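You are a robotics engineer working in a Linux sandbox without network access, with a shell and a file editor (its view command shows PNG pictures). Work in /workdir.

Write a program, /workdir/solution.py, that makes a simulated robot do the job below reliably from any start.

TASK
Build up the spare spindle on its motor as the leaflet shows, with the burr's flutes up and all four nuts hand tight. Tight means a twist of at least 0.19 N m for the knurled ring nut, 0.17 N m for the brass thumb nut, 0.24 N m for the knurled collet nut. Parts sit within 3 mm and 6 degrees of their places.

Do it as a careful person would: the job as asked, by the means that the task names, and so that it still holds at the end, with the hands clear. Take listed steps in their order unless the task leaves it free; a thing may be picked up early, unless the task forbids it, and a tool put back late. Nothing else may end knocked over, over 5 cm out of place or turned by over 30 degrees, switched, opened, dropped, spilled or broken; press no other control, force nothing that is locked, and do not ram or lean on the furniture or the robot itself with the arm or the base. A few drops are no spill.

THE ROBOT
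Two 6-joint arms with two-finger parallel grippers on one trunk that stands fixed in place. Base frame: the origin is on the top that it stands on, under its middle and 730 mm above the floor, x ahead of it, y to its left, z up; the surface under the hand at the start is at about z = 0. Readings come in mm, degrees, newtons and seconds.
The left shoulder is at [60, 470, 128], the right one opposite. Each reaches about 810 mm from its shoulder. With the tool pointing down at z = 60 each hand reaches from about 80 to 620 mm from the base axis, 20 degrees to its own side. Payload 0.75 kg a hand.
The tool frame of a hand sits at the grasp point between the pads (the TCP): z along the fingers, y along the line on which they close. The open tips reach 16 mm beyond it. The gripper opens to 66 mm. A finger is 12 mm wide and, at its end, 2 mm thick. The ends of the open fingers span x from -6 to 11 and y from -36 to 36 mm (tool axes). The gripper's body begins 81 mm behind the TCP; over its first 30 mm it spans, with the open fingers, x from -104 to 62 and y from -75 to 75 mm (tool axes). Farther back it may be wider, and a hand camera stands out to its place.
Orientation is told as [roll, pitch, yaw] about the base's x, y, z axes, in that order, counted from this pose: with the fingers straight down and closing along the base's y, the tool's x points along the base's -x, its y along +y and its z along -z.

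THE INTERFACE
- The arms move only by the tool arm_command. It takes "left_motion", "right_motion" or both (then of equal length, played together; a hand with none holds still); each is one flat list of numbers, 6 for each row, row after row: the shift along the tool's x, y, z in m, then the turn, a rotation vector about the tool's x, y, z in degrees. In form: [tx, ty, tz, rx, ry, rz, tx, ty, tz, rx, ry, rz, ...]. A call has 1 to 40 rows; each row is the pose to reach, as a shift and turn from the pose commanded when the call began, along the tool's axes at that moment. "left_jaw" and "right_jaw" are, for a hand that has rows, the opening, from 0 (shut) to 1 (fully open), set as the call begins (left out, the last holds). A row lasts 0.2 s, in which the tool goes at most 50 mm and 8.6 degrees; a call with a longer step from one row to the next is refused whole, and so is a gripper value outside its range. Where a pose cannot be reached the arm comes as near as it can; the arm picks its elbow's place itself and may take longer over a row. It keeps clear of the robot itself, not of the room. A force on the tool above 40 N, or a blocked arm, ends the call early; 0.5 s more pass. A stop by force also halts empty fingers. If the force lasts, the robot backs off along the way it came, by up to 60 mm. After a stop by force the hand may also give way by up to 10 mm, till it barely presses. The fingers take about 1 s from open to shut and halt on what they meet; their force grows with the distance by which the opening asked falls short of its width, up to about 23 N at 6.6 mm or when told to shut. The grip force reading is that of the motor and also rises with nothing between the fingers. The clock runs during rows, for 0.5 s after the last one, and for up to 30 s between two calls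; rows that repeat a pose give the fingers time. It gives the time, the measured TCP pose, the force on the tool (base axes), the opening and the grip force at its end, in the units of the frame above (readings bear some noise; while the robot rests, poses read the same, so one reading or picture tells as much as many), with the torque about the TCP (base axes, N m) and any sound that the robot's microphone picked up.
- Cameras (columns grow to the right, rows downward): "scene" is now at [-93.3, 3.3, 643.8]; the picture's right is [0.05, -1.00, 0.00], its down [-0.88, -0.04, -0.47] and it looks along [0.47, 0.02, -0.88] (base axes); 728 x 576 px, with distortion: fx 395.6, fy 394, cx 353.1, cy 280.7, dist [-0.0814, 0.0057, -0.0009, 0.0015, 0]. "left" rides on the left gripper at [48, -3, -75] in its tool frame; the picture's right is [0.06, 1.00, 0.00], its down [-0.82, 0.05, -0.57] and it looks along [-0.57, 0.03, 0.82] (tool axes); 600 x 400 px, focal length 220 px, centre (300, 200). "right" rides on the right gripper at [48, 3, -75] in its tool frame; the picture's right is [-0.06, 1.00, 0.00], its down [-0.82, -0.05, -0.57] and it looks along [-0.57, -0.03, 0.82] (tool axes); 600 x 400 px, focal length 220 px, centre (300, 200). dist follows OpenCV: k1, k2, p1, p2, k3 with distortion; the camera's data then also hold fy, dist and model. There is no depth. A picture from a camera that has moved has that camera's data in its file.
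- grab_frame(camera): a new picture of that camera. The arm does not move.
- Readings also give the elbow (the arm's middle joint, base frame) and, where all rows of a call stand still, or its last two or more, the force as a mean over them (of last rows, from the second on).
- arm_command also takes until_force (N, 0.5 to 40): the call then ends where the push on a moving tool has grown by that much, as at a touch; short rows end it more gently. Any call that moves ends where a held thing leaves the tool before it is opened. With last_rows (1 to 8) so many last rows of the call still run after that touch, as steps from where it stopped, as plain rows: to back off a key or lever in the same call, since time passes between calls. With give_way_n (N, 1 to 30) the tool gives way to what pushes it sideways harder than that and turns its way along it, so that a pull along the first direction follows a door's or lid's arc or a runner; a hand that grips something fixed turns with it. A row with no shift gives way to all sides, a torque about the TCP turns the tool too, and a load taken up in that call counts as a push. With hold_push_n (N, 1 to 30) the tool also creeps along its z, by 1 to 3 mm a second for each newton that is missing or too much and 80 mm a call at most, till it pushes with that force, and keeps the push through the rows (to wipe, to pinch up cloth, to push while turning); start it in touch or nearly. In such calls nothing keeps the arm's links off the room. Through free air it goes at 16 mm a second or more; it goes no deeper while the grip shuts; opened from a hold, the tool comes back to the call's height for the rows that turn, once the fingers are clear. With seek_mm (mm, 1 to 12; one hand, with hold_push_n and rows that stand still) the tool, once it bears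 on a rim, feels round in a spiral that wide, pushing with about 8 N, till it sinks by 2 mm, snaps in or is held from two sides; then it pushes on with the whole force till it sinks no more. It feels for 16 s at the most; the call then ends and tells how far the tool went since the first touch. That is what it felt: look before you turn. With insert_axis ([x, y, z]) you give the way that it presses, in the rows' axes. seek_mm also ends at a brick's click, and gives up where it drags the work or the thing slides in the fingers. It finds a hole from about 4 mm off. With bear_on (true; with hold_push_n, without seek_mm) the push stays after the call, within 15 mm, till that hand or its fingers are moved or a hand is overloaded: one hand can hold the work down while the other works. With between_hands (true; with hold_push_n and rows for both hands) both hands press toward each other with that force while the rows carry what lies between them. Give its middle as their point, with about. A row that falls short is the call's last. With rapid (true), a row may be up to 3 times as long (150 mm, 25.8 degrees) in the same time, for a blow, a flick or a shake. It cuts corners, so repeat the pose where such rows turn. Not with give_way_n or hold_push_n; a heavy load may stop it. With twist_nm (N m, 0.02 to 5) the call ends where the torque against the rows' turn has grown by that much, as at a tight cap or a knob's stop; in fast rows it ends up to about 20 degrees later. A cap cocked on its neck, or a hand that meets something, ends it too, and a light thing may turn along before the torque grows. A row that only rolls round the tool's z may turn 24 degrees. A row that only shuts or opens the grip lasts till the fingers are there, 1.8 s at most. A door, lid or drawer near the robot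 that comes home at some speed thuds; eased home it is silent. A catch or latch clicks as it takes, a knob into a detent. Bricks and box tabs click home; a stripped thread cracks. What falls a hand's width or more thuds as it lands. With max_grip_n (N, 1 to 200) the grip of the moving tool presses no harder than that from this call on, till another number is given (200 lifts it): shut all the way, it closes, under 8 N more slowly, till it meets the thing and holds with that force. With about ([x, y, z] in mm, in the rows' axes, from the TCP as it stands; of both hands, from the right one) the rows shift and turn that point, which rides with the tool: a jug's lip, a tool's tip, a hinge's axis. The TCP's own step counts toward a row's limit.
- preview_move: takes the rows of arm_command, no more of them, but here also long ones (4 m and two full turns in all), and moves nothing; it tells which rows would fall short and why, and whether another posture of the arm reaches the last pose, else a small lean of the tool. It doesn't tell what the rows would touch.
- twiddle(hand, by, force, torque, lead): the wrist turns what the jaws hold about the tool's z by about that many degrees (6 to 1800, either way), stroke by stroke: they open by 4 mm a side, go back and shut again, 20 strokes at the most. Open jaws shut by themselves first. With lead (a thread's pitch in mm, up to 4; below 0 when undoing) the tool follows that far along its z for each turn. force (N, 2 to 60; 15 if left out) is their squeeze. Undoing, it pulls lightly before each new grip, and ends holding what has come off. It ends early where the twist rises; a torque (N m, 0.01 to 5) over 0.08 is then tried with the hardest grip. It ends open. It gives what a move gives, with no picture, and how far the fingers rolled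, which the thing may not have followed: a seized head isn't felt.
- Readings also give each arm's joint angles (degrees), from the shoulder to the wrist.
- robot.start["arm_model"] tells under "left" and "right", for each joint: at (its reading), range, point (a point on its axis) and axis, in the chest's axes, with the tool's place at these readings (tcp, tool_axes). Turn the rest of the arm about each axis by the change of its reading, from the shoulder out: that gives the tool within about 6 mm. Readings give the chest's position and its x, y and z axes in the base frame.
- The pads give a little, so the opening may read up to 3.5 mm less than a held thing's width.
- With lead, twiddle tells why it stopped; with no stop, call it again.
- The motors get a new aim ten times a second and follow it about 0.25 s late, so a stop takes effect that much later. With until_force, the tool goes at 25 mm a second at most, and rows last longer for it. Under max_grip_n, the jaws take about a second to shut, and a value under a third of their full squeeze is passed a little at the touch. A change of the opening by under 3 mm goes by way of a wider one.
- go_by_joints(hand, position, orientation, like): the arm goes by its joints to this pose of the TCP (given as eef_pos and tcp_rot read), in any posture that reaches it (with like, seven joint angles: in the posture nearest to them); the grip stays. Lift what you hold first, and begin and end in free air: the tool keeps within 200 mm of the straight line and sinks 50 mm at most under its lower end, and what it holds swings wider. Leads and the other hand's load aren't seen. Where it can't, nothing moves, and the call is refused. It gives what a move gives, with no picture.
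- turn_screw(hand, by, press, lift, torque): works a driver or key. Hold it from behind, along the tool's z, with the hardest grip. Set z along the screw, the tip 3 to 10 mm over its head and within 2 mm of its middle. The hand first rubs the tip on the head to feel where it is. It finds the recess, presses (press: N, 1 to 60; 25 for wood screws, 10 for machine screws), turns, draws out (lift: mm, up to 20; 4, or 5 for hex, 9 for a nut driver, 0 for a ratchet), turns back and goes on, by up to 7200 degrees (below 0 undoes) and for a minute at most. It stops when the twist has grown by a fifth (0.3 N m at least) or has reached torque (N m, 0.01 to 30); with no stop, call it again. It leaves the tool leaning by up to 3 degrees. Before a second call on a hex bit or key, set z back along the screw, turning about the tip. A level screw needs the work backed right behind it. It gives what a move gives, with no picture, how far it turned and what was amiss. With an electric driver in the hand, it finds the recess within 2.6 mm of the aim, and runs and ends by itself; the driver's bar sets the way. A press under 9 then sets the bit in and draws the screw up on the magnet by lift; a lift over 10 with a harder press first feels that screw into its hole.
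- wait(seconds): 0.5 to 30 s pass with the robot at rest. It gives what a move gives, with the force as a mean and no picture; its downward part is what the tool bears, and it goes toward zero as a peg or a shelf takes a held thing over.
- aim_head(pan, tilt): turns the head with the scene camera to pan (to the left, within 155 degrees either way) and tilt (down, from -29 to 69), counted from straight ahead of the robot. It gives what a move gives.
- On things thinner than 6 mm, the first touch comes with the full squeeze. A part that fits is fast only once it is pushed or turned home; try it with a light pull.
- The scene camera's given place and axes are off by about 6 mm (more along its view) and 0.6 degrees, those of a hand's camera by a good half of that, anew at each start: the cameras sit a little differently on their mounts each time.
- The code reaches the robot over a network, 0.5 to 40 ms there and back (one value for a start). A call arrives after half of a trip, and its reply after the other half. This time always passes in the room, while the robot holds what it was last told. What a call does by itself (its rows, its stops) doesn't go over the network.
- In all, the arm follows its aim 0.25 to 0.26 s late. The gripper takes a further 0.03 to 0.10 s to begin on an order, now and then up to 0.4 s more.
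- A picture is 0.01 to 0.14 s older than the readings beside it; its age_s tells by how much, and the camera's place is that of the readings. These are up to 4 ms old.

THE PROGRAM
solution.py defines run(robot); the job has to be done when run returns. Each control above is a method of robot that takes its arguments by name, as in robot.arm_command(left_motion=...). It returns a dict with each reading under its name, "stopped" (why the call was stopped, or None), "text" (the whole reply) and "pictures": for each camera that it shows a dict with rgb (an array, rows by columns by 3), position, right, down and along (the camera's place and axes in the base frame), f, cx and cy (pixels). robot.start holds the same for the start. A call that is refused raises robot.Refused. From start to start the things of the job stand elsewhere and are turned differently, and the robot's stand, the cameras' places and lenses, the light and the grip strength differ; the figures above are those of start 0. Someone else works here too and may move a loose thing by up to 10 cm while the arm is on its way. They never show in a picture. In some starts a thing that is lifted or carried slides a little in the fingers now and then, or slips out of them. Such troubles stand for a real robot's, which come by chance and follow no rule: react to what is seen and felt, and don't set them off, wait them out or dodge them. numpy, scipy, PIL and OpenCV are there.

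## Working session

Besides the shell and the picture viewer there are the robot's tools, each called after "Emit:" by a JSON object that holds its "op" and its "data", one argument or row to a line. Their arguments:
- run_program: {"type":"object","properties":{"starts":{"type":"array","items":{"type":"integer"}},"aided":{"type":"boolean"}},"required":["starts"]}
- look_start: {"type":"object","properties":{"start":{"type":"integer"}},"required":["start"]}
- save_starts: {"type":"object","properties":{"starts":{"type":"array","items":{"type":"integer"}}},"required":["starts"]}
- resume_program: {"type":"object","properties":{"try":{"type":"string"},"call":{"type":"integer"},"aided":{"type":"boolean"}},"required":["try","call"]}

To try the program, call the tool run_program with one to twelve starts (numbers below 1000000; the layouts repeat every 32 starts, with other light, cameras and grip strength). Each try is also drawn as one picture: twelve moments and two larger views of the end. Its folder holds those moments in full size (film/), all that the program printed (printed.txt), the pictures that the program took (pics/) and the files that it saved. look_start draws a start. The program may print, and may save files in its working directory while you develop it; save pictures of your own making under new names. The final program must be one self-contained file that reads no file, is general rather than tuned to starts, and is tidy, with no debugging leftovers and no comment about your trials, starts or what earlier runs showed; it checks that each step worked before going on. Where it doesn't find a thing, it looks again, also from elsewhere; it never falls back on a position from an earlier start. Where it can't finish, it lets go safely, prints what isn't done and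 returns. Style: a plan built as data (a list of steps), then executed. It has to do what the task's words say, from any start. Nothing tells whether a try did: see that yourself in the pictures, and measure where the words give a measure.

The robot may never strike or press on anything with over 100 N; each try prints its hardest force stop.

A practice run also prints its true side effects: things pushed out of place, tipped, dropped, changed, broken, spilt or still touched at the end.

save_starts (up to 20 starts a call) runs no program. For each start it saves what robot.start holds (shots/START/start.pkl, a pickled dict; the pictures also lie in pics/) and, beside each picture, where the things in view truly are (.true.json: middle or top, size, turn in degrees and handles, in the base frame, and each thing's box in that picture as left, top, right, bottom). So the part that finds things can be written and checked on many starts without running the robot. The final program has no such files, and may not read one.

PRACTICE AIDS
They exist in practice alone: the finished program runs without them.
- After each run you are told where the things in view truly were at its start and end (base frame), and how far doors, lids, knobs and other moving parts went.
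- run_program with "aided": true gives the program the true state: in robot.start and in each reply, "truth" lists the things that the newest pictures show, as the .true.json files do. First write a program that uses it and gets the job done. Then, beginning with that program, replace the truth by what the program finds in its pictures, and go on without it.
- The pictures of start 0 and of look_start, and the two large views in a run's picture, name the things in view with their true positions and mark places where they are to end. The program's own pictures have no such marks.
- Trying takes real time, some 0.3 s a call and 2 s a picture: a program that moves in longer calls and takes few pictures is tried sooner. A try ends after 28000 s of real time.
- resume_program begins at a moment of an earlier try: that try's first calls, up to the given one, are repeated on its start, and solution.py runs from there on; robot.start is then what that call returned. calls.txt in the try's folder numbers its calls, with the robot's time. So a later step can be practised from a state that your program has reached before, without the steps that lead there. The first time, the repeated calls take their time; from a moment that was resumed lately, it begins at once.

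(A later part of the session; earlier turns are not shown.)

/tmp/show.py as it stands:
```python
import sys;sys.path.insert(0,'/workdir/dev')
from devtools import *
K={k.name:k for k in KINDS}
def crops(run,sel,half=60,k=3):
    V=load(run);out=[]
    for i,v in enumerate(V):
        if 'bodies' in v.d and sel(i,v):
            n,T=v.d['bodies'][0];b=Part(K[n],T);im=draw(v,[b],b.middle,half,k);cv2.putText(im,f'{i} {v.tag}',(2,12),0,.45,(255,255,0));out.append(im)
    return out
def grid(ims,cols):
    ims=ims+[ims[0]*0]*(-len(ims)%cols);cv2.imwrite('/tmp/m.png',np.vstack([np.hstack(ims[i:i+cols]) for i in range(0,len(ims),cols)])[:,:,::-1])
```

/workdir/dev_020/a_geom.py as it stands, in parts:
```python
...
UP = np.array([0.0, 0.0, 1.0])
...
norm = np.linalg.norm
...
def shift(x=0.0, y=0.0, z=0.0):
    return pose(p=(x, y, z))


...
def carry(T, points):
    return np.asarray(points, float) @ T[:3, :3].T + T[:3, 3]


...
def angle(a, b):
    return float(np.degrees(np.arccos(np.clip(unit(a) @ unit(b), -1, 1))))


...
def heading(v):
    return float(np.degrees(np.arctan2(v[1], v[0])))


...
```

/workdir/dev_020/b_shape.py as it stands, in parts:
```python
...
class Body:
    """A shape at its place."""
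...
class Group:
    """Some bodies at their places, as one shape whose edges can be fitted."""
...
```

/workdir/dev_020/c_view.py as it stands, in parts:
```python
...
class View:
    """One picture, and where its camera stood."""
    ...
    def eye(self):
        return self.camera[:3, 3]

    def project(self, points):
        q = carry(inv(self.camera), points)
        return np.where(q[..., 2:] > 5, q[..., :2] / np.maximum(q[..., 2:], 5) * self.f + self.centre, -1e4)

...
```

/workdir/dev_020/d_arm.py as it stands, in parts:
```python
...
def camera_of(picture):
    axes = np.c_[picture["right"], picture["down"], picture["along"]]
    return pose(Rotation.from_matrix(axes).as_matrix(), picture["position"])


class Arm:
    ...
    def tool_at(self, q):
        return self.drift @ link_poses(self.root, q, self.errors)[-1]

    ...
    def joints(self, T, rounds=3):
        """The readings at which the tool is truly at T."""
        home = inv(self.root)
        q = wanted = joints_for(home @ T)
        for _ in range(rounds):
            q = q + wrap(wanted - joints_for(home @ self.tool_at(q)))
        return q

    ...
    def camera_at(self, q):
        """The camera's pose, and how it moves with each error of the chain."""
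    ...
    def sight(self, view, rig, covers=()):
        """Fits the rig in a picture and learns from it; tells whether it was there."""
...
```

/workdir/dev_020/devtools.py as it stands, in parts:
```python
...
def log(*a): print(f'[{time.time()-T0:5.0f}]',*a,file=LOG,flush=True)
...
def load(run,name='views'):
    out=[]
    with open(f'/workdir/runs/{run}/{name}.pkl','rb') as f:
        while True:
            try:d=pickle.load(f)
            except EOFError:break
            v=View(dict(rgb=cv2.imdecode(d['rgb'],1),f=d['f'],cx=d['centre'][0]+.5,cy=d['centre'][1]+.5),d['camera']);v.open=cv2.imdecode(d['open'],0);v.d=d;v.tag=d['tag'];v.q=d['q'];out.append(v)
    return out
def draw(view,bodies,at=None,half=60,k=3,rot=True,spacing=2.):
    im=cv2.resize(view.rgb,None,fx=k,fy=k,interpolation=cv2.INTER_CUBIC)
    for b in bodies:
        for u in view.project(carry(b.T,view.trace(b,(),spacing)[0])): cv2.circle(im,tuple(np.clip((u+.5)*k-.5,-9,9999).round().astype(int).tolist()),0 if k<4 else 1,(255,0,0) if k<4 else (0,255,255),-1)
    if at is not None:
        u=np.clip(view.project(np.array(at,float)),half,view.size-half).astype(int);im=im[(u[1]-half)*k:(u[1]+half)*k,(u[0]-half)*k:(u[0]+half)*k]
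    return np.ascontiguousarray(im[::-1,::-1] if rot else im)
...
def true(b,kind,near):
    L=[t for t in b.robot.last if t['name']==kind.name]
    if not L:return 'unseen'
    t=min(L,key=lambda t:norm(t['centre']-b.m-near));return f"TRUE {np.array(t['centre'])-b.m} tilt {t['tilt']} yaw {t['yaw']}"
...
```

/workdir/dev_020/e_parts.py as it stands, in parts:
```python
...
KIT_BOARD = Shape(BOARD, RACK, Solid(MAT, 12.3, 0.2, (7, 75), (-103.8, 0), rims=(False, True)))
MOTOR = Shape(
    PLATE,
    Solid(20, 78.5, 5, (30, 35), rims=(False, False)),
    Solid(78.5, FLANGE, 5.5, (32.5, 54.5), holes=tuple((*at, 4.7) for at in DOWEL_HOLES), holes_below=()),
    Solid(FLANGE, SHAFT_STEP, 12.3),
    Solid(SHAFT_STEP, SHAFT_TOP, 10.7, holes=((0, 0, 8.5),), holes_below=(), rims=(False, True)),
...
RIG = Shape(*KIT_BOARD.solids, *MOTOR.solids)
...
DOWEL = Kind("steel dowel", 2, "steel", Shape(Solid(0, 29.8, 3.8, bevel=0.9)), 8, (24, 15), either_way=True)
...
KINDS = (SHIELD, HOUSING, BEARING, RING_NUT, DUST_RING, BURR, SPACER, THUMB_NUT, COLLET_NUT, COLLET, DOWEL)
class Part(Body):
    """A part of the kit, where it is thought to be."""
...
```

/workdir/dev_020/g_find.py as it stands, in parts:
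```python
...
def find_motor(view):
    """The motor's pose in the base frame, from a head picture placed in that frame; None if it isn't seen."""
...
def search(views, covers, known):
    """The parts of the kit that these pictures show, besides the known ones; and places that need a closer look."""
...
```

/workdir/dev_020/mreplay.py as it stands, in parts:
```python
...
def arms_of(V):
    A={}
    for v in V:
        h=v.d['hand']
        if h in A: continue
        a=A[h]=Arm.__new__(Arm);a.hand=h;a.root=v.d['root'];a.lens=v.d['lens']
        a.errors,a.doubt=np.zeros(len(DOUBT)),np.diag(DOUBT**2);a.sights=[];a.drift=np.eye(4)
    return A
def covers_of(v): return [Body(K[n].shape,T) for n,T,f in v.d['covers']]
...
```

```bash
cd /workdir; cat dev/f_plan.py
```

```text
from e_parts import *

# ---------------------------------------------------------------- moving among things


def facing(azimuth, lean, at=(0, 0, 0)):
    """A tool pose whose camera looks along the azimuth, its fingers leaning that way from straight down."""
    return pose(rz(azimuth) @ ry(-lean) @ DOWN, at)


BALLS = np.r_[[30] * 3, 38, [32] * 5, 42, 45]


def arm_room(arm, q, obstacles):
    """The room round the upper arm and the forearm, which are covered with balls."""
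    waist, lift, bend = (q + arm.errors[JOINTS])[:3]
    ahead = level(waist)
    upper, offset, fore = (ahead * math.sin(a) + UP * math.cos(a) for a in np.radians([lift, lift + 90, lift + bend]))
    balls = np.r_[np.outer((0.6, 0.8, 1), UPPER_ARM * upper),
                  UPPER_ARM * upper + ELBOW_OFFSET * offset + np.outer(np.arange(8) / 7, FOREARM * fore)]
    return (obstacles.distance(carry(arm.root, balls)) - BALLS).min()


def clearance(arm, q, obstacles, within=30.0):
    """The room round an arm in a posture, with what it holds."""
    T = arm.tool_at(q)
    rooms = [obstacles.room(cloud, T, within) for cloud in hand_clouds(2 * round(arm.gap / 2))]
    if arm.load:
        rooms.append(obstacles.room(arm.load.shape.cloud, T @ arm.load.T, within))
    return min(*rooms, arm_room(arm, q, obstacles) + 15)


def postures(stations, spacing=36.0):
    """Postures from station to station, about `spacing` mm of the hand's way apart."""
    path = []
    for a, b in itertools.pairwise(stations):
        A, B = (link_poses(np.eye(4), q)[-1] for q in (a, b))
        way = max(norm(A[:3, 3] - B[:3, 3]), 5.0 * np.abs(b - a).max(), 5.0 * norm(between(A, B)[3:]))
        count = max(1, math.ceil(way / spacing))
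        path += [a + (b - a) * (k + 1) / count for k in range(count)]
    return path


def raised(arm, q, height):
    """The posture with the tool lifted to a height, drawn in and tipped forward as far as that needs."""
    T = arm.tool_at(q)
    if T[2, 3] >= height:
        return q
    inward = -level(heading(T[:3, 3] - arm.root[:3, 3]))
    for back, tip in sorted(itertools.product((0, 30, 70, 120, 180), (0, 15, 30, 50)), key=lambda v: v[0] + 3 * v[1]):
        R = turn(np.cross(UP, inward) * tip) @ T[:3, :3]
        up = arm.joints(pose(R, np.r_[T[:2, 3], height] + back * inward), 1)
        if joint_room(up) > 0 and np.abs(up - q).max() < 110:
            return up
    return q


def explore(start, goal, is_free):
    """Stations between two postures, from a tree of free moves grown out of each; None if the trees do not meet."""
    random, trees = np.random.default_rng(0), ([[start]], [[goal]])
    for attempt in range(600):
        growing, other = trees[::1 - 2 * (attempt % 2)]
        branch = growing[random.integers(len(growing))]
        q = branch[-1] + random.normal(size=6) * 0.05 ** random.random() * (25, 20, 20, 35, 30, 50)
        if joint_room(q) > 0 and is_free([branch[-1], q]):
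            growing.append(branch + [q])
            nearest = min(other, key=lambda branch: norm((branch[-1] - q) * (3, 3, 2, 1, 1, 0.5)))
            if is_free([q, nearest[-1]]):
                stations = (growing[-1] + nearest[::-1])[::1 - 2 * (attempt % 2)]
                for k in range(len(stations) - 2, 0, -1):
                    if is_free([stations[k - 1], stations[k + 1]]):
                        del stations[k]
                return stations
    return None


def route(arm, goal, bodies, margin=22.0):
    """A path of postures to the goal that keeps off the bodies."""
    start, obstacles = arm.q, Obstacles(bodies)
    ends = [(arm.tool_at(q)[:3, 3], clearance(arm, q, obstacles, margin)) for q in (start, goal)]

    def lack(stations, enough, growth=0.25):
        """The worst share of the room wanted that is lacking on the way; it is not followed up beyond `enough`."""
        worst = 0.0
        for q in postures(stations, 18):
            at = arm.tool_at(q)[:3, 3]
            need = min([margin] + [room - 1.0 + growth * norm(at - end) for end, room in ends])
            worst = max(worst, (need - clearance(arm, q, obstacles, margin)) / max(need, 1.0))
            if worst >= enough:
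                break
        return worst

    ways = [[start, goal]]
    for height in (130, 190, 250, 310, 370, 430):
        up, down = raised(arm, start, height), raised(arm, goal, height)
        rest = raised(arm, np.array([(start[0] + goal[0]) / 2, -20, 110, 0, 90, (start[5] + goal[5]) / 2]), height)
        ways += [[start, up, goal], [start, down, goal], [start, up, down, goal], [start, up, rest, down, goal]]
    ways = [[q for k, q in enumerate(way) if k == 0 or q is not way[k - 1]] for way in ways]
    best, least = None, 0.6
    for way in sorted({np.array(way).tobytes(): way for way in ways}.values(), key=lambda way: len(postures(way))):
        if least > 0 and (worst := lack(way, least)) < least:
            best, least = way, worst
    if least > 0.35:
        best = explore(start, goal, lambda way: lack(way, 0.3) < 0.3) or best
    best = best or explore(start, goal, lambda way: lack(way, 0.4, 0.06) < 0.4)
    if best is None:
        raise Trouble(f"no free way for the {arm.hand} arm")
    *path, a, b = [start] + postures(best)
    return (path + [a])[1:] + [a + (b - a) * share for share in (0.6, 0.9, 1.0)]


def hand_room(arm, T, gaps, obstacles):
    """The room round the fingertips, and that round the rest of the hand and the arm."""
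    tips, rest = (obstacles.room(cloud, T, 10) for cloud in hand_clouds(*gaps))
    return tips, min(rest, arm_room(arm, arm.rough_joints(T), obstacles) - 5)


def way_out(arm, T, gap, bodies):
    """A pose to which the open hand can back straight away from T, with room there to open it fully."""
    obstacles, best = Obstacles(bodies), (-np.inf, T)
    needs = np.minimum(hand_room(arm, T, (gap,), obstacles), 3) - 0.5
    options = itertools.product((50, 75, 35), (0, 20, -20, 45, -45, 70, -70, 90), (0, 15, 30))
    for length, slant, lean in sorted(options, key=lambda v: abs(v[0] - 55) + abs(v[1]) + 1.5 * v[2]):
        move = np.r_[ry(-slant) @ (0, 0, -length), 0, -lean, 0]
        poses = [nudged(T, move * share) for share in (0.08, 0.16, 0.3, 0.45, 0.6, 0.8, 1.0)]
        if min(joint_room(arm.joints(P, 2)) for P in poses[4::2]) > 0:
            merit = min(min(hand_room(arm, poses[-1], (JAW,), obstacles)) / 8 - 1,
                        min((hand_room(arm, P, (gap,), obstacles) - needs).min() for P in poses))
            if merit >= 0:
                return poses[-1]
            best = max(best, (merit, poses[-1]), key=lambda entry: entry[0])
    return best[1]


def viewpoint(arm, target, bodies, azimuth, lean, distance, margin=30.0):
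    """A posture, near the wish, from which the hand's camera has the target in plain view."""
    ray, obstacles = np.array([-0.33, 0.0, 0.944]), Obstacles(bodies)
    options = itertools.product((0, 20, -20, 40, -40, 70, -70, 100, -100), (0, 12, -12, 25, -25, 40, -40, 55), (0, 35, 80, 130))
    for swerve, tip, back in sorted(options, key=lambda v: abs(v[0]) + 1.5 * abs(v[1]) + 0.6 * v[2]):
        T = facing(azimuth + swerve, lean + tip, target) @ pose(p=-arm.lens[:3, 3] - ray * (distance + back))
        q = arm.joints(T, 1)
        if joint_room(q) > 3 and clearance(arm, q, obstacles, margin) >= margin - 0.01:
            eye = carry(T, arm.lens[:3, 3])
            if not any(body.hides(np.array([target + 22 * unit(eye - target)]), eye)[0] for body in bodies):
                return arm.joints(T)
    return None
```

```bash
cd /workdir; cat > /tmp/r28.py <<'E'
import sys;sys.path.insert(0,'/workdir/dev')
from mreplay import *
V=load('020_start28','looks');A=arms_of(V)
for v in V:
    if v.d['n']>846:break
    a=A[v.d['hand']];covers=covers_of(v);v.camera=a.camera_at(v.q)[0]
    a.sight(v,Body(Group(Body(KIT_BOARD,np.eye(4)),Body(MOTOR,v.d['motor'])),np.eye(4)),covers);v.__dict__.pop('grain',None);v.__dict__.pop('tones',None)
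a=A['left'];print(a.root[:3,3],a.errors.round(1));print(A['right'].root[:3,3],A['right'].errors.round(1))
pickle.dump({h:a.__dict__ for h,a in A.items()},open('/tmp/arms28.pkl','wb'))
q=np.array([-62.0,33.4,39.2,-.8,107.8,-129.4]);T=a.tool_at(q);print(T[:3,3],angle(T[:3,2],-UP))
for r in range(6):print(a.joints(T,r))
E
export OPENBLAS_NUM_THREADS=1; timeout 500 python /tmp/r28.py; python - <<'E'
import json,glob
for s in range(32):
    for f in glob.glob(f'/workdir/shots/{s}/pics/*scene.true.json')[:1]:
        T=json.load(open(f));T=T if isinstance(T,list) else T.get('things',T)
        print(s,[t['centre'][:2] for t in T if t['name']=='spindle motor'],end='; ')
E
```

```text
[-233.35  463.4   128.  ] [  1.  -23.9  -0.1  -0.    0.   -0.7  -0.1   0.   -0.    0.1   0.5   0.   -0.3   0.2   0.4   0.1   1.   -0.1   0.    0.5  -1.3  -0.4   0.2   0.2  -0.1   0.1   0.1]
[-226.54 -476.58  128.  ] [ -9.3 -21.6   0.6  -0.3  -0.2   0.   -0.   -0.4  -0.   -0.    0.2   0.    0.3   0.4  -0.4  -0.5  -1.5  -2.2  -0.    0.3   0.9  -0.3  -0.    0.   -0.1   0.1   0.2]
[  1.83  -4.25 236.68] 0.08957417255229036
[ -63.75   48.19   11.31    0.1   120.5  -131.7 ]
[ -62.11   47.25   11.31   -0.77  121.83 -129.44]
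[ -62.03   47.23   11.31   -0.77  121.86 -129.38]
[ -62.03   47.23   11.31   -0.77  121.86 -129.38]
[ -62.03   47.23   11.31   -0.77  121.86 -129.37]
[ -62.03   47.23   11.31   -0.77  121.86 -129.37]
0 [[240.0, 30.0]]; 1 [[190.0, 30.0]]; 2 [[290.0, 30.0]]; 3 [[290.0, 30.0]]; 4 [[290.0, 30.0]]; 5 [[290.0, 30.0]]; 6 [[290.0, 30.0]]; 7 [[290.0, 30.0]]; 8 [[290.0, 30.0]]; 9 [[290.0, 30.0]]; 10 [[290.0, 30.0]]; 11 [[290.0, 30.0]]; 12 [[290.0, 30.0]]; 13 [[240.0, 30.0]]; 14 [[290.0, 30.0]]; 15 [[190.0, 30.0]]; 16 [[290.0, 30.0]]; 17 [[290.0, 30.0]]; 18 [[240.0, 30.0]]; 19 [[290.0, 30.0]]; 20 [[290.0, 30.0]]; 21 [[290.0, 30.0]]; 22 [[290.0, 30.0]]; 23 [[290.0, 30.0]]; 24 [[290.0, 30.0]]; 25 [[290.0, 30.0]]; 26 [[290.0, 30.0]]; 27 [[190.0, 30.0]]; 28 [[290.0, 30.0]]; 29 [[240.0, 30.0]]; 30 [[290.0, 30.0]]; 31 [[190.0, 30.0]]; 
```

```bash
cd /workdir; ls runs/020_start28/pics | head -8; cat > /tmp/r28b.py <<'E'
import sys;sys.path.insert(0,'/workdir/dev');sys.path.insert(0,'/tmp')
import os;os.chdir('/tmp')
from devtools import *
import glob
def pic(f):
    d=json.load(open(f[:-4]+'.json'));d['rgb']=cv2.imread(f)[:,:,::-1];return d
f=sorted(glob.glob('/workdir/runs/020_start28/pics/*scene.png'));print(f)
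ims=[]
for g in f[:2]:
    p=pic(g);print({k:v for k,v in p.items() if k!='rgb'})
E
python /tmp/r28b.py | cut -c1-700
```

```text
000_left.json
000_left.png
000_right.json
000_right.png
000_scene.json
000_scene.png
002_scene.json
002_scene.png
['/workdir/runs/020_start28/pics/000_scene.png', '/workdir/runs/020_start28/pics/002_scene.png', '/workdir/runs/020_start28/pics/007_scene.png']
{'position': [-92.4, 12.7, 645.7], 'right': [0.1852, -0.9827, 0.0], 'down': [-0.8563, -0.1614, -0.4906], 'along': [0.4822, 0.0909, -0.8714], 'f': 397.1, 'cx': 353.1, 'cy': 280.7, 'fy': 395.4, 'dist': [-0.0814, 0.0057, -0.0009, 0.0015, 0], 'model': 'radial', 'age_s': 0.025}
{'position': [-84.7, 4.0, 652.7], 'right': [0.0533, -0.9986, 0.0], 'down': [-0.8184, -0.0437, -0.573], 'along': [0.5722, 0.0305, -0.8195], 'f': 397.1, 'cx': 353.1, 'cy': 280.7, 'fy': 395.4, 'dist': [-0.0814, 0.0057, -0.0009, 0.0015, 0], 'model': 'radial', 'age_s': 0.031}
```

```bash
cd /workdir; cat > /tmp/r28b.py <<'E'
import sys;sys.path.insert(0,'/workdir/dev');sys.path.insert(0,'/tmp')
import os;os.chdir('/tmp')
from devtools import *
import glob
def pic(f):
    d=json.load(open(f[:-4]+'.json'));d['rgb']=np.ascontiguousarray(cv2.imread(f)[:,:,::-1]);return d
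if __name__=='__main__':
  ims=[]
  for g in sorted(glob.glob('/workdir/runs/020_start28/pics/*scene.png'))[1:3]:
    p=pic(g);v=View(p,camera_of(p));T=find_motor(v);print(T[:3,3],heading(T[:3,0]));ims.append(draw(v,[Body(RIG,T)],k=1,rot=False))
  cv2.imwrite('/tmp/m.png',np.hstack(ims)[:,:,::-1])
  for g in sorted(glob.glob('/workdir/runs/0[12]*_start*/pics/002_scene.png')):
    p=pic(g);v=View(p,camera_of(p));T=find_motor(v);print(g.split('/')[3][:12],T is not None and T[:2,3].round().astype(int),end=' ',flush=True)
E
timeout 550 python /tmp/r28b.py
```

```text
[289.99   4.92  -0.19] -0.4154073224981502
[289.85   4.94  -0.07] -0.3994896813388194
010_start0 [241  35] 010_start27 [178  28] 010_start8 [283  39] 011_start0 [241  35] 011_start1 [182  26] 011_start27 [178  28] 011_start8 [283  39] 013_start0 [241  35] 013_start1 [182  26] 013_start27 [178  28] 013_start32 [247  33] 013_start8 [283  39] 014_start0 [241  35] 014_start1 [181  26] 014_start27 [178  28] 014_start32 [247  33] 014_start8 [283  39] 015_start66 [285  27] 015_start68 [282  21] 015_start69 [300  24] 015_start73 [289  13] 015_start75 [299  35] 015_start78 [294  28] 015_start80 [281  25] 015_start84 [286  36] 015_start87 [298  26] 015_start92 [281  27] 016_start0 [241  35] 016_start1 [182  26] 016_start18 [254  29] 016_start27 [178  28] 016_start42 [286  31] 016_start8 [283  39] 018_start0 [241  35] 018_start14 [289  37] 018_start16 [288  35] 018_start2 [299  29] 018_start20 [283  27] 018_start23 [278  35] 018_start27 [178  28] 018_start28 [290   5] 018_start29 [239  29] 018_start4 [298  35] 018_start8 [283  39] 018_start9 [288  24] 019_start10 [301  24] 019_start18 [254  29] 019_start19 [297  34] 019_start27 [178  28] 019_start3 [290  30] 019_start64 [233  36] 020_start101 [290  30] 020_start107 [292  26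] 020_start108 [286  23] 020_start113 [292  29] 020_start117 [290  33] 020_start120 [287  27] 020_start122 [285  25] 020_start16 [288  35] 020_start20 [283  27] 020_start23 [278  35] 020_start28 [290   5] 020_start8 [283  39] 
```

View /tmp/m.png

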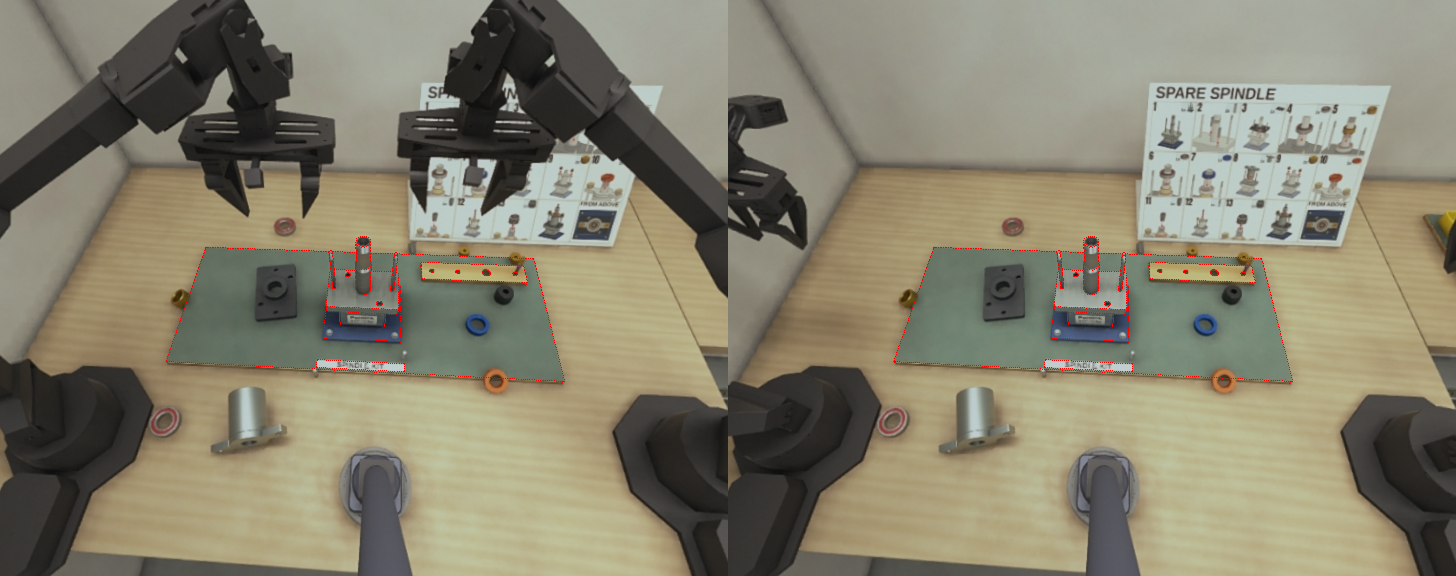

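```bash
cd /workdir; cat dev/e_parts.py; grep -n "\.root" dev/[a-k]_*.py | cut -c1-150
```

```text
from d_arm import *

# ---------------------------------------------------------------- the kit

MAT, FLANGE, SHAFT_STEP, SHAFT_TOP, STUD_TOP = 12.0, 94.1, 164.5, 216.5, 190.5
STUDS, DOWEL_HOLES = ((0, 49), (0, -49)), ((28, 28), (-28, -28))
BURR_HOLE = (95, -290)

BOARD = Solid(0, MAT, 1, (128, 338), (15.2, 0), rims=(False, True))
RACK = Solid(MAT, 24.2, 3, (17.2, 97), (95, -209.7), rims=(False, True), holes_below=(),
             holes=((95, -130, 4.1), (95, -180, 4.1), (95, -235, 7.5), (*BURR_HOLE, 4.1)))
PLATE = Solid(MAT, 20.2, 2, (56.9, 66.8), rims=(False, True))
KIT_BOARD = Shape(BOARD, RACK, Solid(MAT, 12.3, 0.2, (7, 75), (-103.8, 0), rims=(False, True)))
MOTOR = Shape(
    PLATE,
    Solid(20, 78.5, 5, (30, 35), rims=(False, False)),
    Solid(78.5, FLANGE, 5.5, (32.5, 54.5), holes=tuple((*at, 4.7) for at in DOWEL_HOLES), holes_below=()),
    Solid(FLANGE, SHAFT_STEP, 12.3),
    Solid(SHAFT_STEP, SHAFT_TOP, 10.7, holes=((0, 0, 8.5),), holes_below=(), rims=(False, True)),
    *(Solid(FLANGE, STUD_TOP, 2.7, at=at) for at in STUDS))
RIG = Shape(*KIT_BOARD.solids, *MOTOR.solids)

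SHEET = Shape(Solid(-3, 0, 0.2, (148.5, 210), (148.5, 0), rims=(False, True)))
SHEET_FOOT = Shape(Solid(0, 6, 1, (96, 210), (96, 0)))
SHEET_LEAN = pose(ry(-60.3), (0, 0, 6))


def ring(height, outer, inner, **more):
    return Solid(0, height, outer, holes=((0, 0, inner),), bevel=1.15, **more)


@dataclass(eq=False)
class Kind:
    """A sort of part. Its frame is at the middle of its foot, with z along its axis."""
    name: str
    count: int
    colour: str
    shape: Shape
    width: float                  # where it is pinched
    heights: tuple                # at which it may be pinched, the best one first
    either_way: bool = False      # it is the same upside down
    round: bool = True            # else it is the same after half a turn
    lying: float = 90.0           # its tilt when it lies on its side


DOWEL = Kind("steel dowel", 2, "steel", Shape(Solid(0, 29.8, 3.8, bevel=0.9)), 8, (24, 15), either_way=True)
SHIELD = Kind("end shield", 1, "black", Shape(
    Solid(0, 10.2, 5, (33, 54.8), holes=tuple((*at, 4.3) for at in STUDS) + tuple((*at, 5) for at in DOWEL_HOLES),
          holes_below=()),
    Solid(10.2, 22, 23, holes=((0, 0, 13.5),), holes_below=())), 46, (17,), round=False)
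BEARING = Kind("ball bearing", 2, "red", Shape(ring(12, 23.4, 12.7, lines=((12, 15.8), (12, 19.9), (0, 15.8), (0, 19.9)))),
               47, (7,), either_way=True)
SPACER = Kind("brass spacer", 1, "brass", Shape(ring(15.75, 16.95, 13)), 34, (9,), either_way=True)
RING_NUT = Kind("knurled ring nut", 1, "blue", Shape(ring(10.8, 19.6, 12.9)), 40, (6.5,), either_way=True)
HOUSING = Kind("nose housing", 1, "steel", Shape(
    Solid(0, 76, 29, holes=((0, 0, 11.8),), holes_below=((0, 0, 24.4),), bevel=0.5),
    *(Solid(66.3, 76, 2, (9, 15), (0, side * 43), holes=((0, side * 49, 4.9),), holes_below=((0, side * 49, 3.8),))
      for side in (1, -1))), 58, (64, 48, 38, 30), round=False)
THUMB_NUT = Kind("brass thumb nut", 2, "brass", Shape(
    Solid(0, 4, 6.8, holes_below=((0, 0, 3.4),)),
    Solid(4, 14.7, 10.6, holes=((0, 0, 3.4),), holes_below=(), bevel=0.7)), 22, (10,))
DUST_RING = Kind("dust ring", 1, "orange", Shape(ring(9.75, 18.85, 11.2)), 38, (6,), either_way=True)
COLLET = Kind("spring collet", 1, "steel", Shape(
    Solid(0, 19, 6.2, r_top=8.5, holes_below=((0, 0, 4.5),), rims=(True, False)),
    Solid(19, 27, 8.5, r_top=7.95, holes=((0, 0, 3.2),), holes_below=(), rims=(False, True))), 17, (23, 15), lying=84)
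BURR = Kind("gold trimming burr", 1, "purple", Shape(
    Solid(0, 35.5, 2.75), Solid(35.5, 41.1, 4.25), Solid(41.1, 61.9, 3.95, rims=(False, True))), 8, (52,), lying=88)
COLLET_NUT = Kind("knurled collet nut", 1, "black", Shape(
    Solid(0, 20, 15.65, holes_below=((0, 0, 11),)),
    Solid(20, 24, 14.7, r_top=14.15, holes=((0, 0, 5.5),), holes_below=(), rims=(False, True))), 32, (13,))
KINDS = (SHIELD, HOUSING, BEARING, RING_NUT, DUST_RING, BURR, SPACER, THUMB_NUT, COLLET_NUT, COLLET, DOWEL)


class Part(Body):
    """A part of the kit, where it is thought to be."""

    def __init__(self, kind, T, flat=True):
        super().__init__(kind.shape, T)
        self.kind, self.flat = kind, flat
        self.score, self.share, self.fitted = 0.0, 0.0, False

    @property
    def tilt(self):
        tilt = angle(self.T[:3, 2], UP)
        return min(tilt, 180 - tilt) if self.kind.either_way else tilt

    def meets(self, other):
        """Whether the two would take up the same room."""
        return Obstacles([other]).room(self.shape.cloud, self.T) < -3


def ground(xy):
    """The height of what a loose part would rest on."""
    heights = np.zeros(len(xy))
    for solid in (BOARD, RACK, PLATE):
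        heights[(np.abs(xy - solid.at) < np.add(solid.core, solid.r)).all(1)] = solid.z1
    return heights


def rested(shape, R, xy):
    """The pose of a shape turned by R and let down with its middle over xy."""
    T = pose(R, np.r_[xy, 0] - R @ shape.middle)
    points = carry(T, shape.skin(4)[0])
    return shift(z=(ground(points[:, :2]) - points[:, 2]).max()) @ T


def fixtures(stand):
    """What the arms must keep off besides the kit: the table, the walls and the robot's own mast and feet."""
    room = Shape(Solid(-40, 0, 1, (900, 1200)), Solid(0, 1200, 1, (900, 50), (0, 640)), Solid(0, 1200, 1, (50, 1200), (430, 0)))
    mast = Shape(Solid(0, 25, 58, at=(8, 0)), Solid(0, 700, 32))
    feet = Shape(*(Solid(0, top, r, at=tuple(SHOULDERS[hand][:2])) for hand in HANDS for top, r in ((15, 108), (110, 80), (190, 70))))
    return [Body(room, np.eye(4)), Body(mast, stand), Body(feet, stand)]
dev/d_arm.py:144:        self.root = stand @ self.shoulder
dev/d_arm.py:172:        return self.drift @ link_poses(self.root, q, self.errors)[-1]
dev/d_arm.py:175:        return joints_for(inv(self.root) @ T) - self.errors[JOINTS]
dev/d_arm.py:179:        home = inv(self.root)
dev/d_arm.py:197:        frames = link_poses(self.root, q, self.errors)
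dev/d_arm.py:267:        inward = (self.root - T)[:3, 3] * (1, 1, 0)
dev/f_plan.py:21:    return (obstacles.distance(carry(arm.root, balls)) - BALLS).min()
dev/f_plan.py:49:    inward = -level(heading(T[:3, 3] - arm.root[:3, 3]))
dev/h_grip.py:159:            strains = [min(strain(arm, facing(heading(at - arm.root[:3, 3]), lean, at + 25 * UP)) + lean / 25
dev/h_grip.py:181:            azimuth = heading(arm.root[:2, 3] - xy)
dev/i_bench.py:117:            views += self.look_at(arm, self.motor.T[:3, 3] + 70 * UP, heading(-arm.root[:3, 3]) + swerve, 25, 210)
dev/i_bench.py:145:        return min(self.arms.values(), key=lambda arm: norm(point - arm.root[:3, 3]))
dev/i_bench.py:153:        side = np.sign(arm.root[1, 3])
dev/i_bench.py:156:            self.look_at(arm, target, heading(target - arm.root[:3, 3]) + side * swerve, 10, 190, 40)
dev/i_bench.py:191:            self.look_at(arm, last.middle, heading(last.middle - arm.root[:3, 3]), -10, 300)
dev/i_bench.py:211:        azimuth, covers = heading(part.middle - arm.root[:3, 3]), self.covers() + [p for p in self.parts if p is not part]
dev/j_work.py:164:        for arm in sorted(self.arms.values(), key=lambda arm: norm(there.middle - arm.root[:3, 3])):
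dev/j_work.py:166:            for view in self.look_at(arm, there.middle, heading(there.middle - arm.root[:3, 3]), 30, 160, but=noted):
dev/j_work.py:349:            return facing(heading(at - arm.root[:3, 3]), 0, at)
```

```bash
cd /workdir; cat > /tmp/r122b.py <<'E'
import sys;sys.path.insert(0,'/workdir/dev');sys.path.insert(0,'/tmp')
import os;os.chdir('/tmp')
from devtools import *
from show import grid
V=[v for v in load('020_start122') if v.tag=='inspect']
ims=[]
for v in V[1:]:
    n,T=v.d['bodies'][0]
    if abs(T[2,2])>.1: continue
    b=Body(DOWEL.shape,T)
    ims.append(draw(v,[b],carry(T,(0,0,15)),40,4,spacing=3))
print(len(ims));grid(ims[:20],5)
E
timeout 550 python /tmp/r122b.py
```

```text
18
```

View /tmp/m.png

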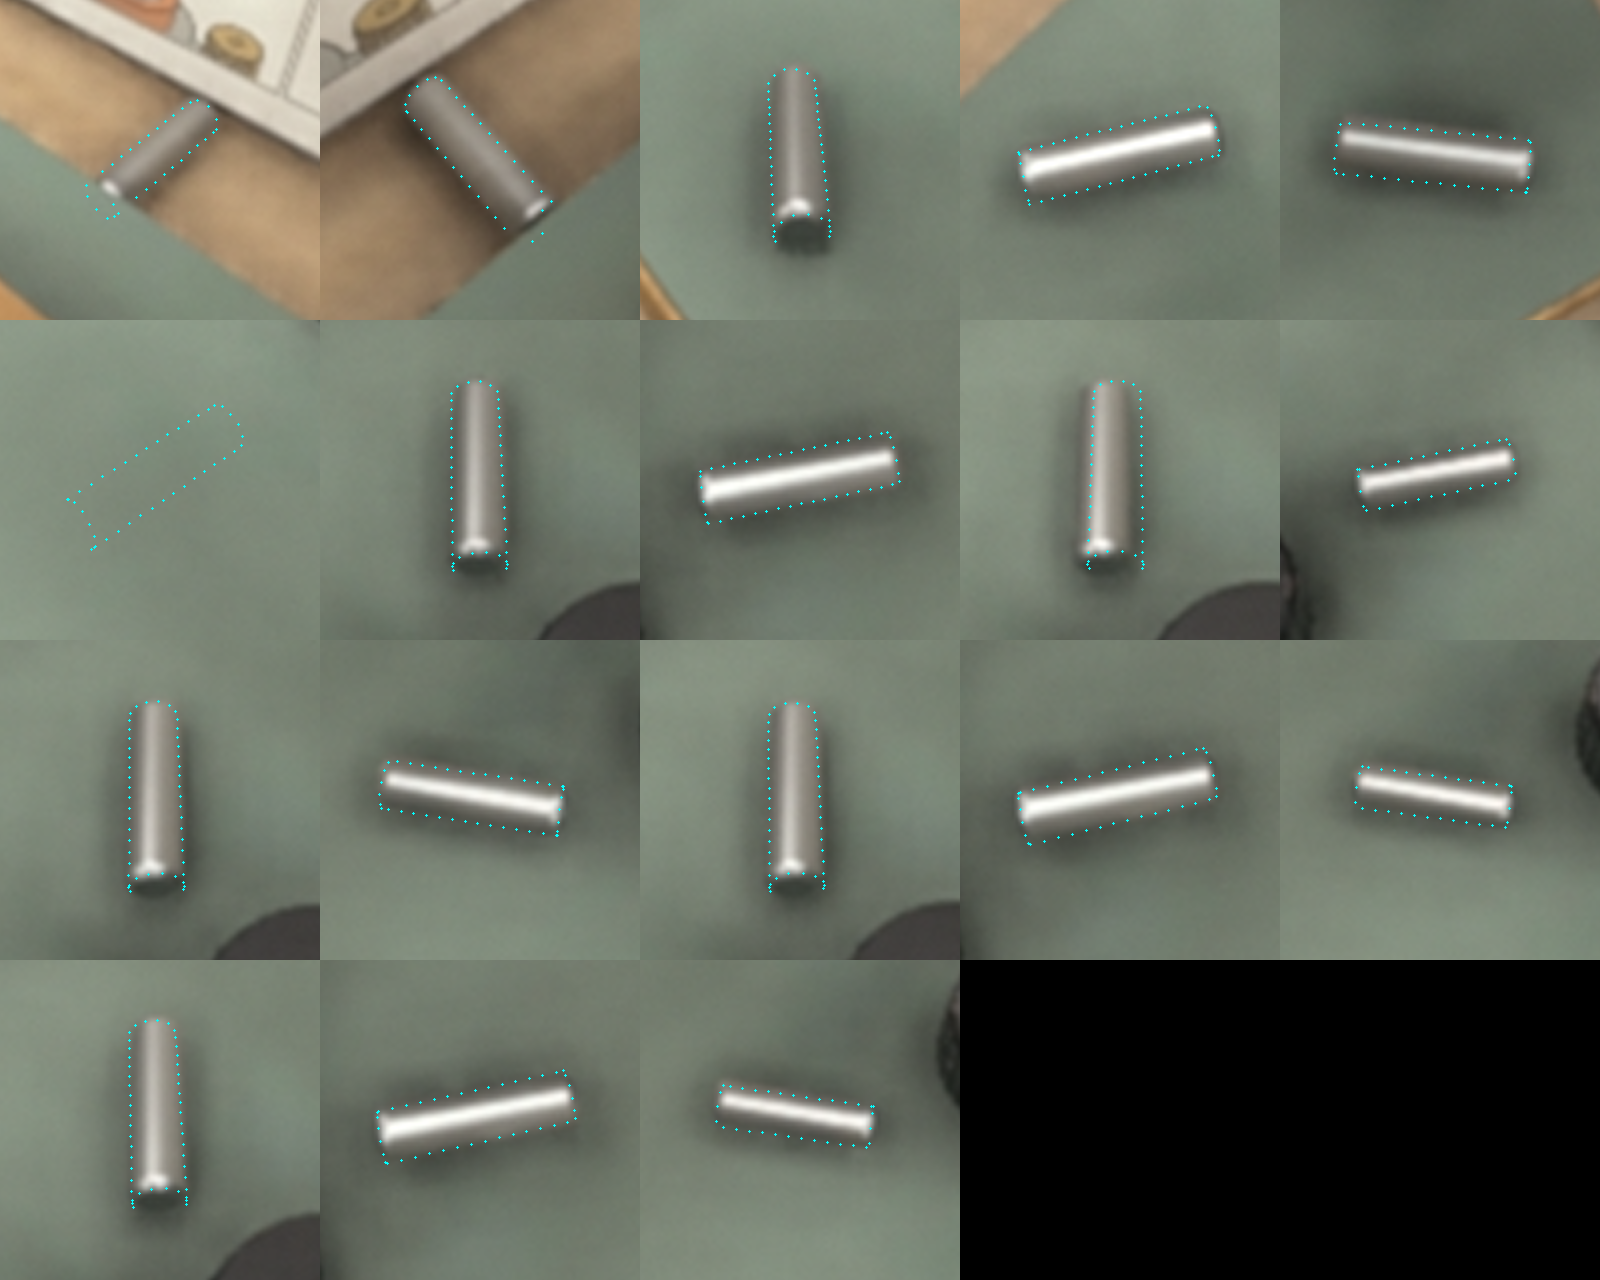

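```bash
cd /workdir; cat > /tmp/insp.py <<'E'
import re,glob,numpy as np,collections
R=collections.defaultdict(list)
for f in sorted(glob.glob('/workdir/runs/0[12][05689]_start*/log.txt')):
    if f.split('/')[3][:3] in('010',):continue
    seq=[]
    L=[l for l in open(f) if '] ' in l]
    for i,l in enumerate(L):
        m=re.search(r'inspect ([a-z ]+) \[(.*?)\] (\d+) (True|False) ([\d.]+) (-?\d+) (?:TRUE \[(.*?)\] tilt (\d+))?',l)
        if not m:continue
        p=np.array(m[2].split(),float);t=np.array(m[7].split(),float) if m[7] else None
        ok=t is not None and np.linalg.norm((p-t)[:2])<8
        nxt=re.search(r'inspect ([a-z ]+) \[(.*?)\]',L[i+1]) if i+1<len(L) else None
        last=not(nxt and np.linalg.norm(np.array(nxt[2].split(),float)-p)<14)
        if last:R[m[1],ok].append((int(m[6]),float(m[5]),int(m[3]),f.split('/')[3].replace('_start','/')))
for k in sorted(R):
    v=sorted(R[k]);print(k,len(v),v[:6] if k[1] else v[::-1][:8])
E
python /tmp/insp.py | cut -c1-330
```

```text
('ball bearing', np.False_) 1 [(-20, 0.06, 90, '018/16')]
('ball bearing', np.True_) 55 [(131, 0.7, 0, '018/16'), (134, 0.7, 0, '020/16'), (137, 0.7, 0, '020/101'), (142, 0.72, 1, '020/107'), (146, 0.73, 0, '020/101'), (151, 0.74, 0, '016/42')]
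('brass spacer', np.True_) 31 [(51, 0.62, 0, '016/27'), (52, 0.62, 0, '016/18'), (53, 0.63, 0, '016/27'), (53, 0.64, 0, '020/101'), (53, 0.66, 0, '016/8'), (54, 0.62, 0, '018/16')]
('brass thumb nut', np.False_) 2 [(-3, 0.3, 0, '018/29'), (-11, 0.18, 15, '019/19')]
('brass thumb nut', np.True_) 117 [(24, 0.64, 0, '016/42'), (24, 0.64, 90, '018/23'), (25, 0.59, 90, '018/23'), (25, 0.64, 0, '016/42'), (25, 0.75, 0, '016/18'), (31, 0.49, 0, '018/23')]
('dust ring', np.True_) 23 [(52, 0.64, 0, '018/9'), (53, 0.66, 0, '016/0'), (54, 0.65, 0, '016/42'), (59, 0.51, 0, '018/0'), (63, 0.7, 0, '020/101'), (66, 0.73, 0, '016/1')]
('end shield', np.True_) 39 [(109, 0.42, 0, '018/20'), (137, 0.76, 0, '020/101'), (164, 0.82, 0, '019/27'), (172, 0.85, 0, '018/27'), (175, 0.83, 0, '020/16'), (176, 0.79, 0, '020/28')]
('gold trimming burr', np.False_) 1 [(33, 0.78, 18, '020/117')]
('gold trimming burr', np.True_) 21 [(35, 0.63, 1, '018/4'), (40, 0.71, 0, '020/101'), (41, 0.7, 0, '018/0'), (43, 0.73, 0, '018/9'), (44, 0.72, 1, '020/23'), (46, 0.79, 1, '016/1')]
('knurled collet nut', np.True_) 21 [(47, 0.64, 0, '018/0'), (53, 0.68, 0, '018/4'), (58, 0.72, 0, '016/42'), (63, 0.72, 0, '020/101'), (63, 0.75, 0, '016/1'), (63, 0.75, 0, '020/23')]
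('knurled ring nut', np.True_) 25 [(45, 0.68, 0, '020/107'), (54, 0.41, 1, '020/101'), (62, 0.66, 0, '016/1'), (65, 0.68, 0, '020/101'), (68, 0.69, 0, '018/23'), (69, 0.73, 0, '016/27')]
('nose housing', np.False_) 1 [(-38, 0.13, 90, '018/0')]
('nose housing', np.True_) 47 [(4, 0.35, 10, '020/107'), (107, 0.74, 90, '018/23'), (113, 0.68, 0, '020/107'), (114, 0.77, 0, '020/108'), (115, 0.7, 0, '020/101'), (120, 0.71, 0, '020/117')]
('spring collet', np.False_) 1 [(-17, 0.24, 51, '020/108')]
('spring collet', np.True_) 27 [(13, 0.48, 84, '018/4'), (31, 0.74, 0, '016/42'), (33, 0.6, 0, '018/4'), (33, 0.78, 0, '018/0'), (33, 0.84, 0, '018/2'), (34, 0.8, 0, '020/120')]
('steel dowel', np.False_) 61 [(35, 0.74, 28, '018/8'), (27, 0.85, 90, '018/8'), (25, 0.91, 47, '018/23'), (24, 0.63, 31, '018/8'), (23, 0.62, 90, '018/8'), (21, 0.65, 90, '020/8'), (19, 0.91, 42, '018/8'), (19, 0.8, 90, '016/8')]
('steel dowel', np.True_) 79 [(10, 0.4, 90, '020/122'), (11, 0.56, 90, '018/8'), (15, 0.68, 0, '018/8'), (16, 0.65, 90, '020/122'), (17, 0.44, 90, '020/122'), (18, 0.5, 68, '020/122')]
```

```bash
cd /workdir; /tmp/L 020 8 | head -5 | cut -c1-900; cat > /tmp/r8.py <<'E'
import sys;sys.path.insert(0,'/workdir/dev');sys.path.insert(0,'/tmp')
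import os;os.chdir('/tmp')
from devtools import *
from show import grid
V=load('020_start8');ims=[]
b=Body(DOWEL.shape,shift(-100,4,12));p=np.array([-100,4,27.])
for v in V:
    u=v.project(p)
    if (u>20).all() and (u<v.size-20).all() and v.tag!='inspect':
        print(v.tag,round(norm(v.eye-p)),end='; ');im=draw(v,[b],p,30,5,spacing=4);ims.append(im)
grid(ims[:15],5)
E
timeout 550 python /tmp/r8.py
```

```text
 found [(' bearing', [-202.0, 179.0, 6.0], 0, 0.77), (' bearing', [185.0, 315.0, 6.0], 0, 0.54), ('ring nut', [170.0, 177.0, 6.0], 0, 0.44), ('ust ring', [-97.0, 59.0, 17.0], 0, 0.73), ('ing burr', [96.0, -290.0, 42.0], 1, 0.74), ('humb nut', [139.0, -124.0, 19.0], 0, 0.85), ('humb nut', [157.0, 23.0, 8.0], 0, 0.8), ('s spacer', [-44.0, 329.0, 21.0], 3, 0.74), ('d shield', [75.0, 165.0, 23.0], 0, 0.65), (' housing', [-66.0, 208.0, 50.0], 0, 0.43), ('llet nut', [111.0, -372.0, 12.0], 0, 0.84), ('g collet', [37.0, -309.0, 25.0], 0, 0.83), ('el dowel', [122.0, 61.0, 27.0], 0, 0.81)] unclear [('el dowel', [-271.0, -394.0, 4.0], 3), ('el dowel', [-139.0, -455.0, 4.0], 2)]
 found [] unclear [('el dowel', [-271.0, -394.0, 4.0], 3), ('el dowel', [-139.0, -455.0, 4.0], 2)]
 inspect steel dowel [-259.28 -394.59 14.9 ] 0 True 0.64 16 TRUE [-100. 4. 27.] tilt 0 yaw -67.0
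 inspect steel dowel [-259.85 -401.82 3.54] 90 True 0.68 16 TRUE [-100. 4. 27.] tilt 0 yaw -67.0
 # 32 arm_command right hand out of reach, approached as far as the arm can: row 22 (row 22: the arm would meet the robot's body; short by 6.0 mm and 5.0 degrees)
head 680; survey 374; survey 333; survey 368; survey 322; survey 402; survey 339; near 542; near 182; near 286; near 393; near 219; near 309; near 495; 
```

View /tmp/m.png

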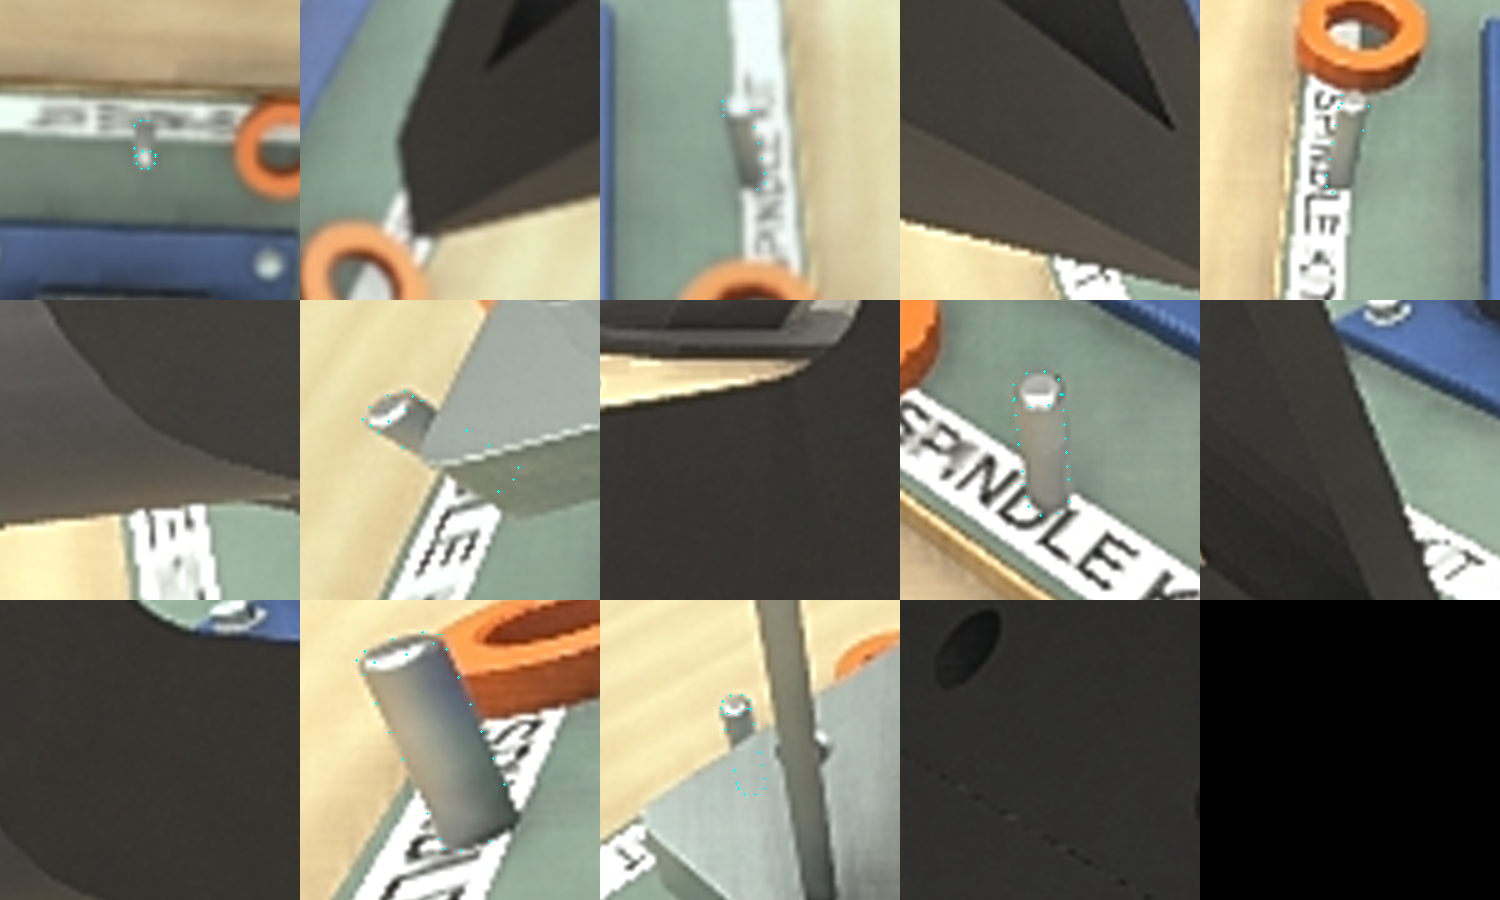

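```bash
cd /workdir; cat > /tmp/dowels.py <<'E'
import sys;sys.path.insert(0,'/workdir/dev');sys.path.insert(0,'/tmp')
import os;os.chdir('/tmp')
from devtools import *
import re,glob
out=[]
for f in sorted(glob.glob('/workdir/runs/0[12][0689]_start*/log.txt')):
    run=f.split('/')[3]
    if run[:3]=='010' or not os.path.exists(f'/workdir/runs/{run}/views.pkl'):continue
    L=[re.search(r'inspect ([a-z ]+) \[(.*?)\] (\d+) (True|False) ([\d.]+) (-?\d+) (?:TRUE \[(.*?)\] tilt (\d+))?',l) for l in open(f)];L=[m for m in L if m]
    D=[]
    with open(f'/workdir/runs/{run}/views.pkl','rb') as g:
        while True:
            try:d=pickle.load(g)
            except EOFError:break
            if d['tag']=='inspect':D.append(d)
    if len(D)!=len(L):print(run,len(D),len(L));continue
    for m,d in zip(L,D):
        if m[1] not in('steel dowel','spring collet'):continue
        p=np.array(m[2].split(),float);t=np.array(m[7].split(),float) if m[7] else None
        d.update(run=run,ok=t is not None and norm(p-t)<3.5 and abs(int(m[3])-int(m[8]))<12,near=t is not None and norm(p-t)<20,share=float(m[5]),score=int(m[6]),p=p,name=m[1]);out.append(d)
pickle.dump(out,open('/tmp/dowels.pkl','wb'));print(len(out),sum(d['ok'] for d in out),sum(not d['near'] for d in out))
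E
timeout 550 python /tmp/dowels.py; cat > /tmp/dw.py <<'E'
import sys;sys.path.insert(0,'/workdir/dev');sys.path.insert(0,'/tmp')
import os;os.chdir('/tmp')
from devtools import *
from show import grid
K={k.name:k for k in KINDS}
D=pickle.load(open('/tmp/dowels.pkl','rb'))
def vw(d):
    v=View(dict(rgb=cv2.imdecode(d['rgb'],1),f=d['f'],cx=d['centre'][0]+.5,cy=d['centre'][1]+.5),d['camera']);v.open=cv2.imdecode(d['open'],0);return v
def part(d):return Part(K[d['name']],d['bodies'][0][1])
def crop(d,txt=''):
    p=part(d);im=draw(vw(d),[p],p.middle,40,3,spacing=3).copy();cv2.putText(im,f"{d['run'][1:3]}/{d['run'][9:]} {d['score']} {txt}",(2,14),0,.5,(255,255,0),1);return im
if __name__=='__main__':
    F=sorted([d for d in D if not d['near']],key=lambda d:-d['score'])
    grid([crop(d) for d in F[:42]],7)
E
python /tmp/dw.py
```

```text
263 146 95
```

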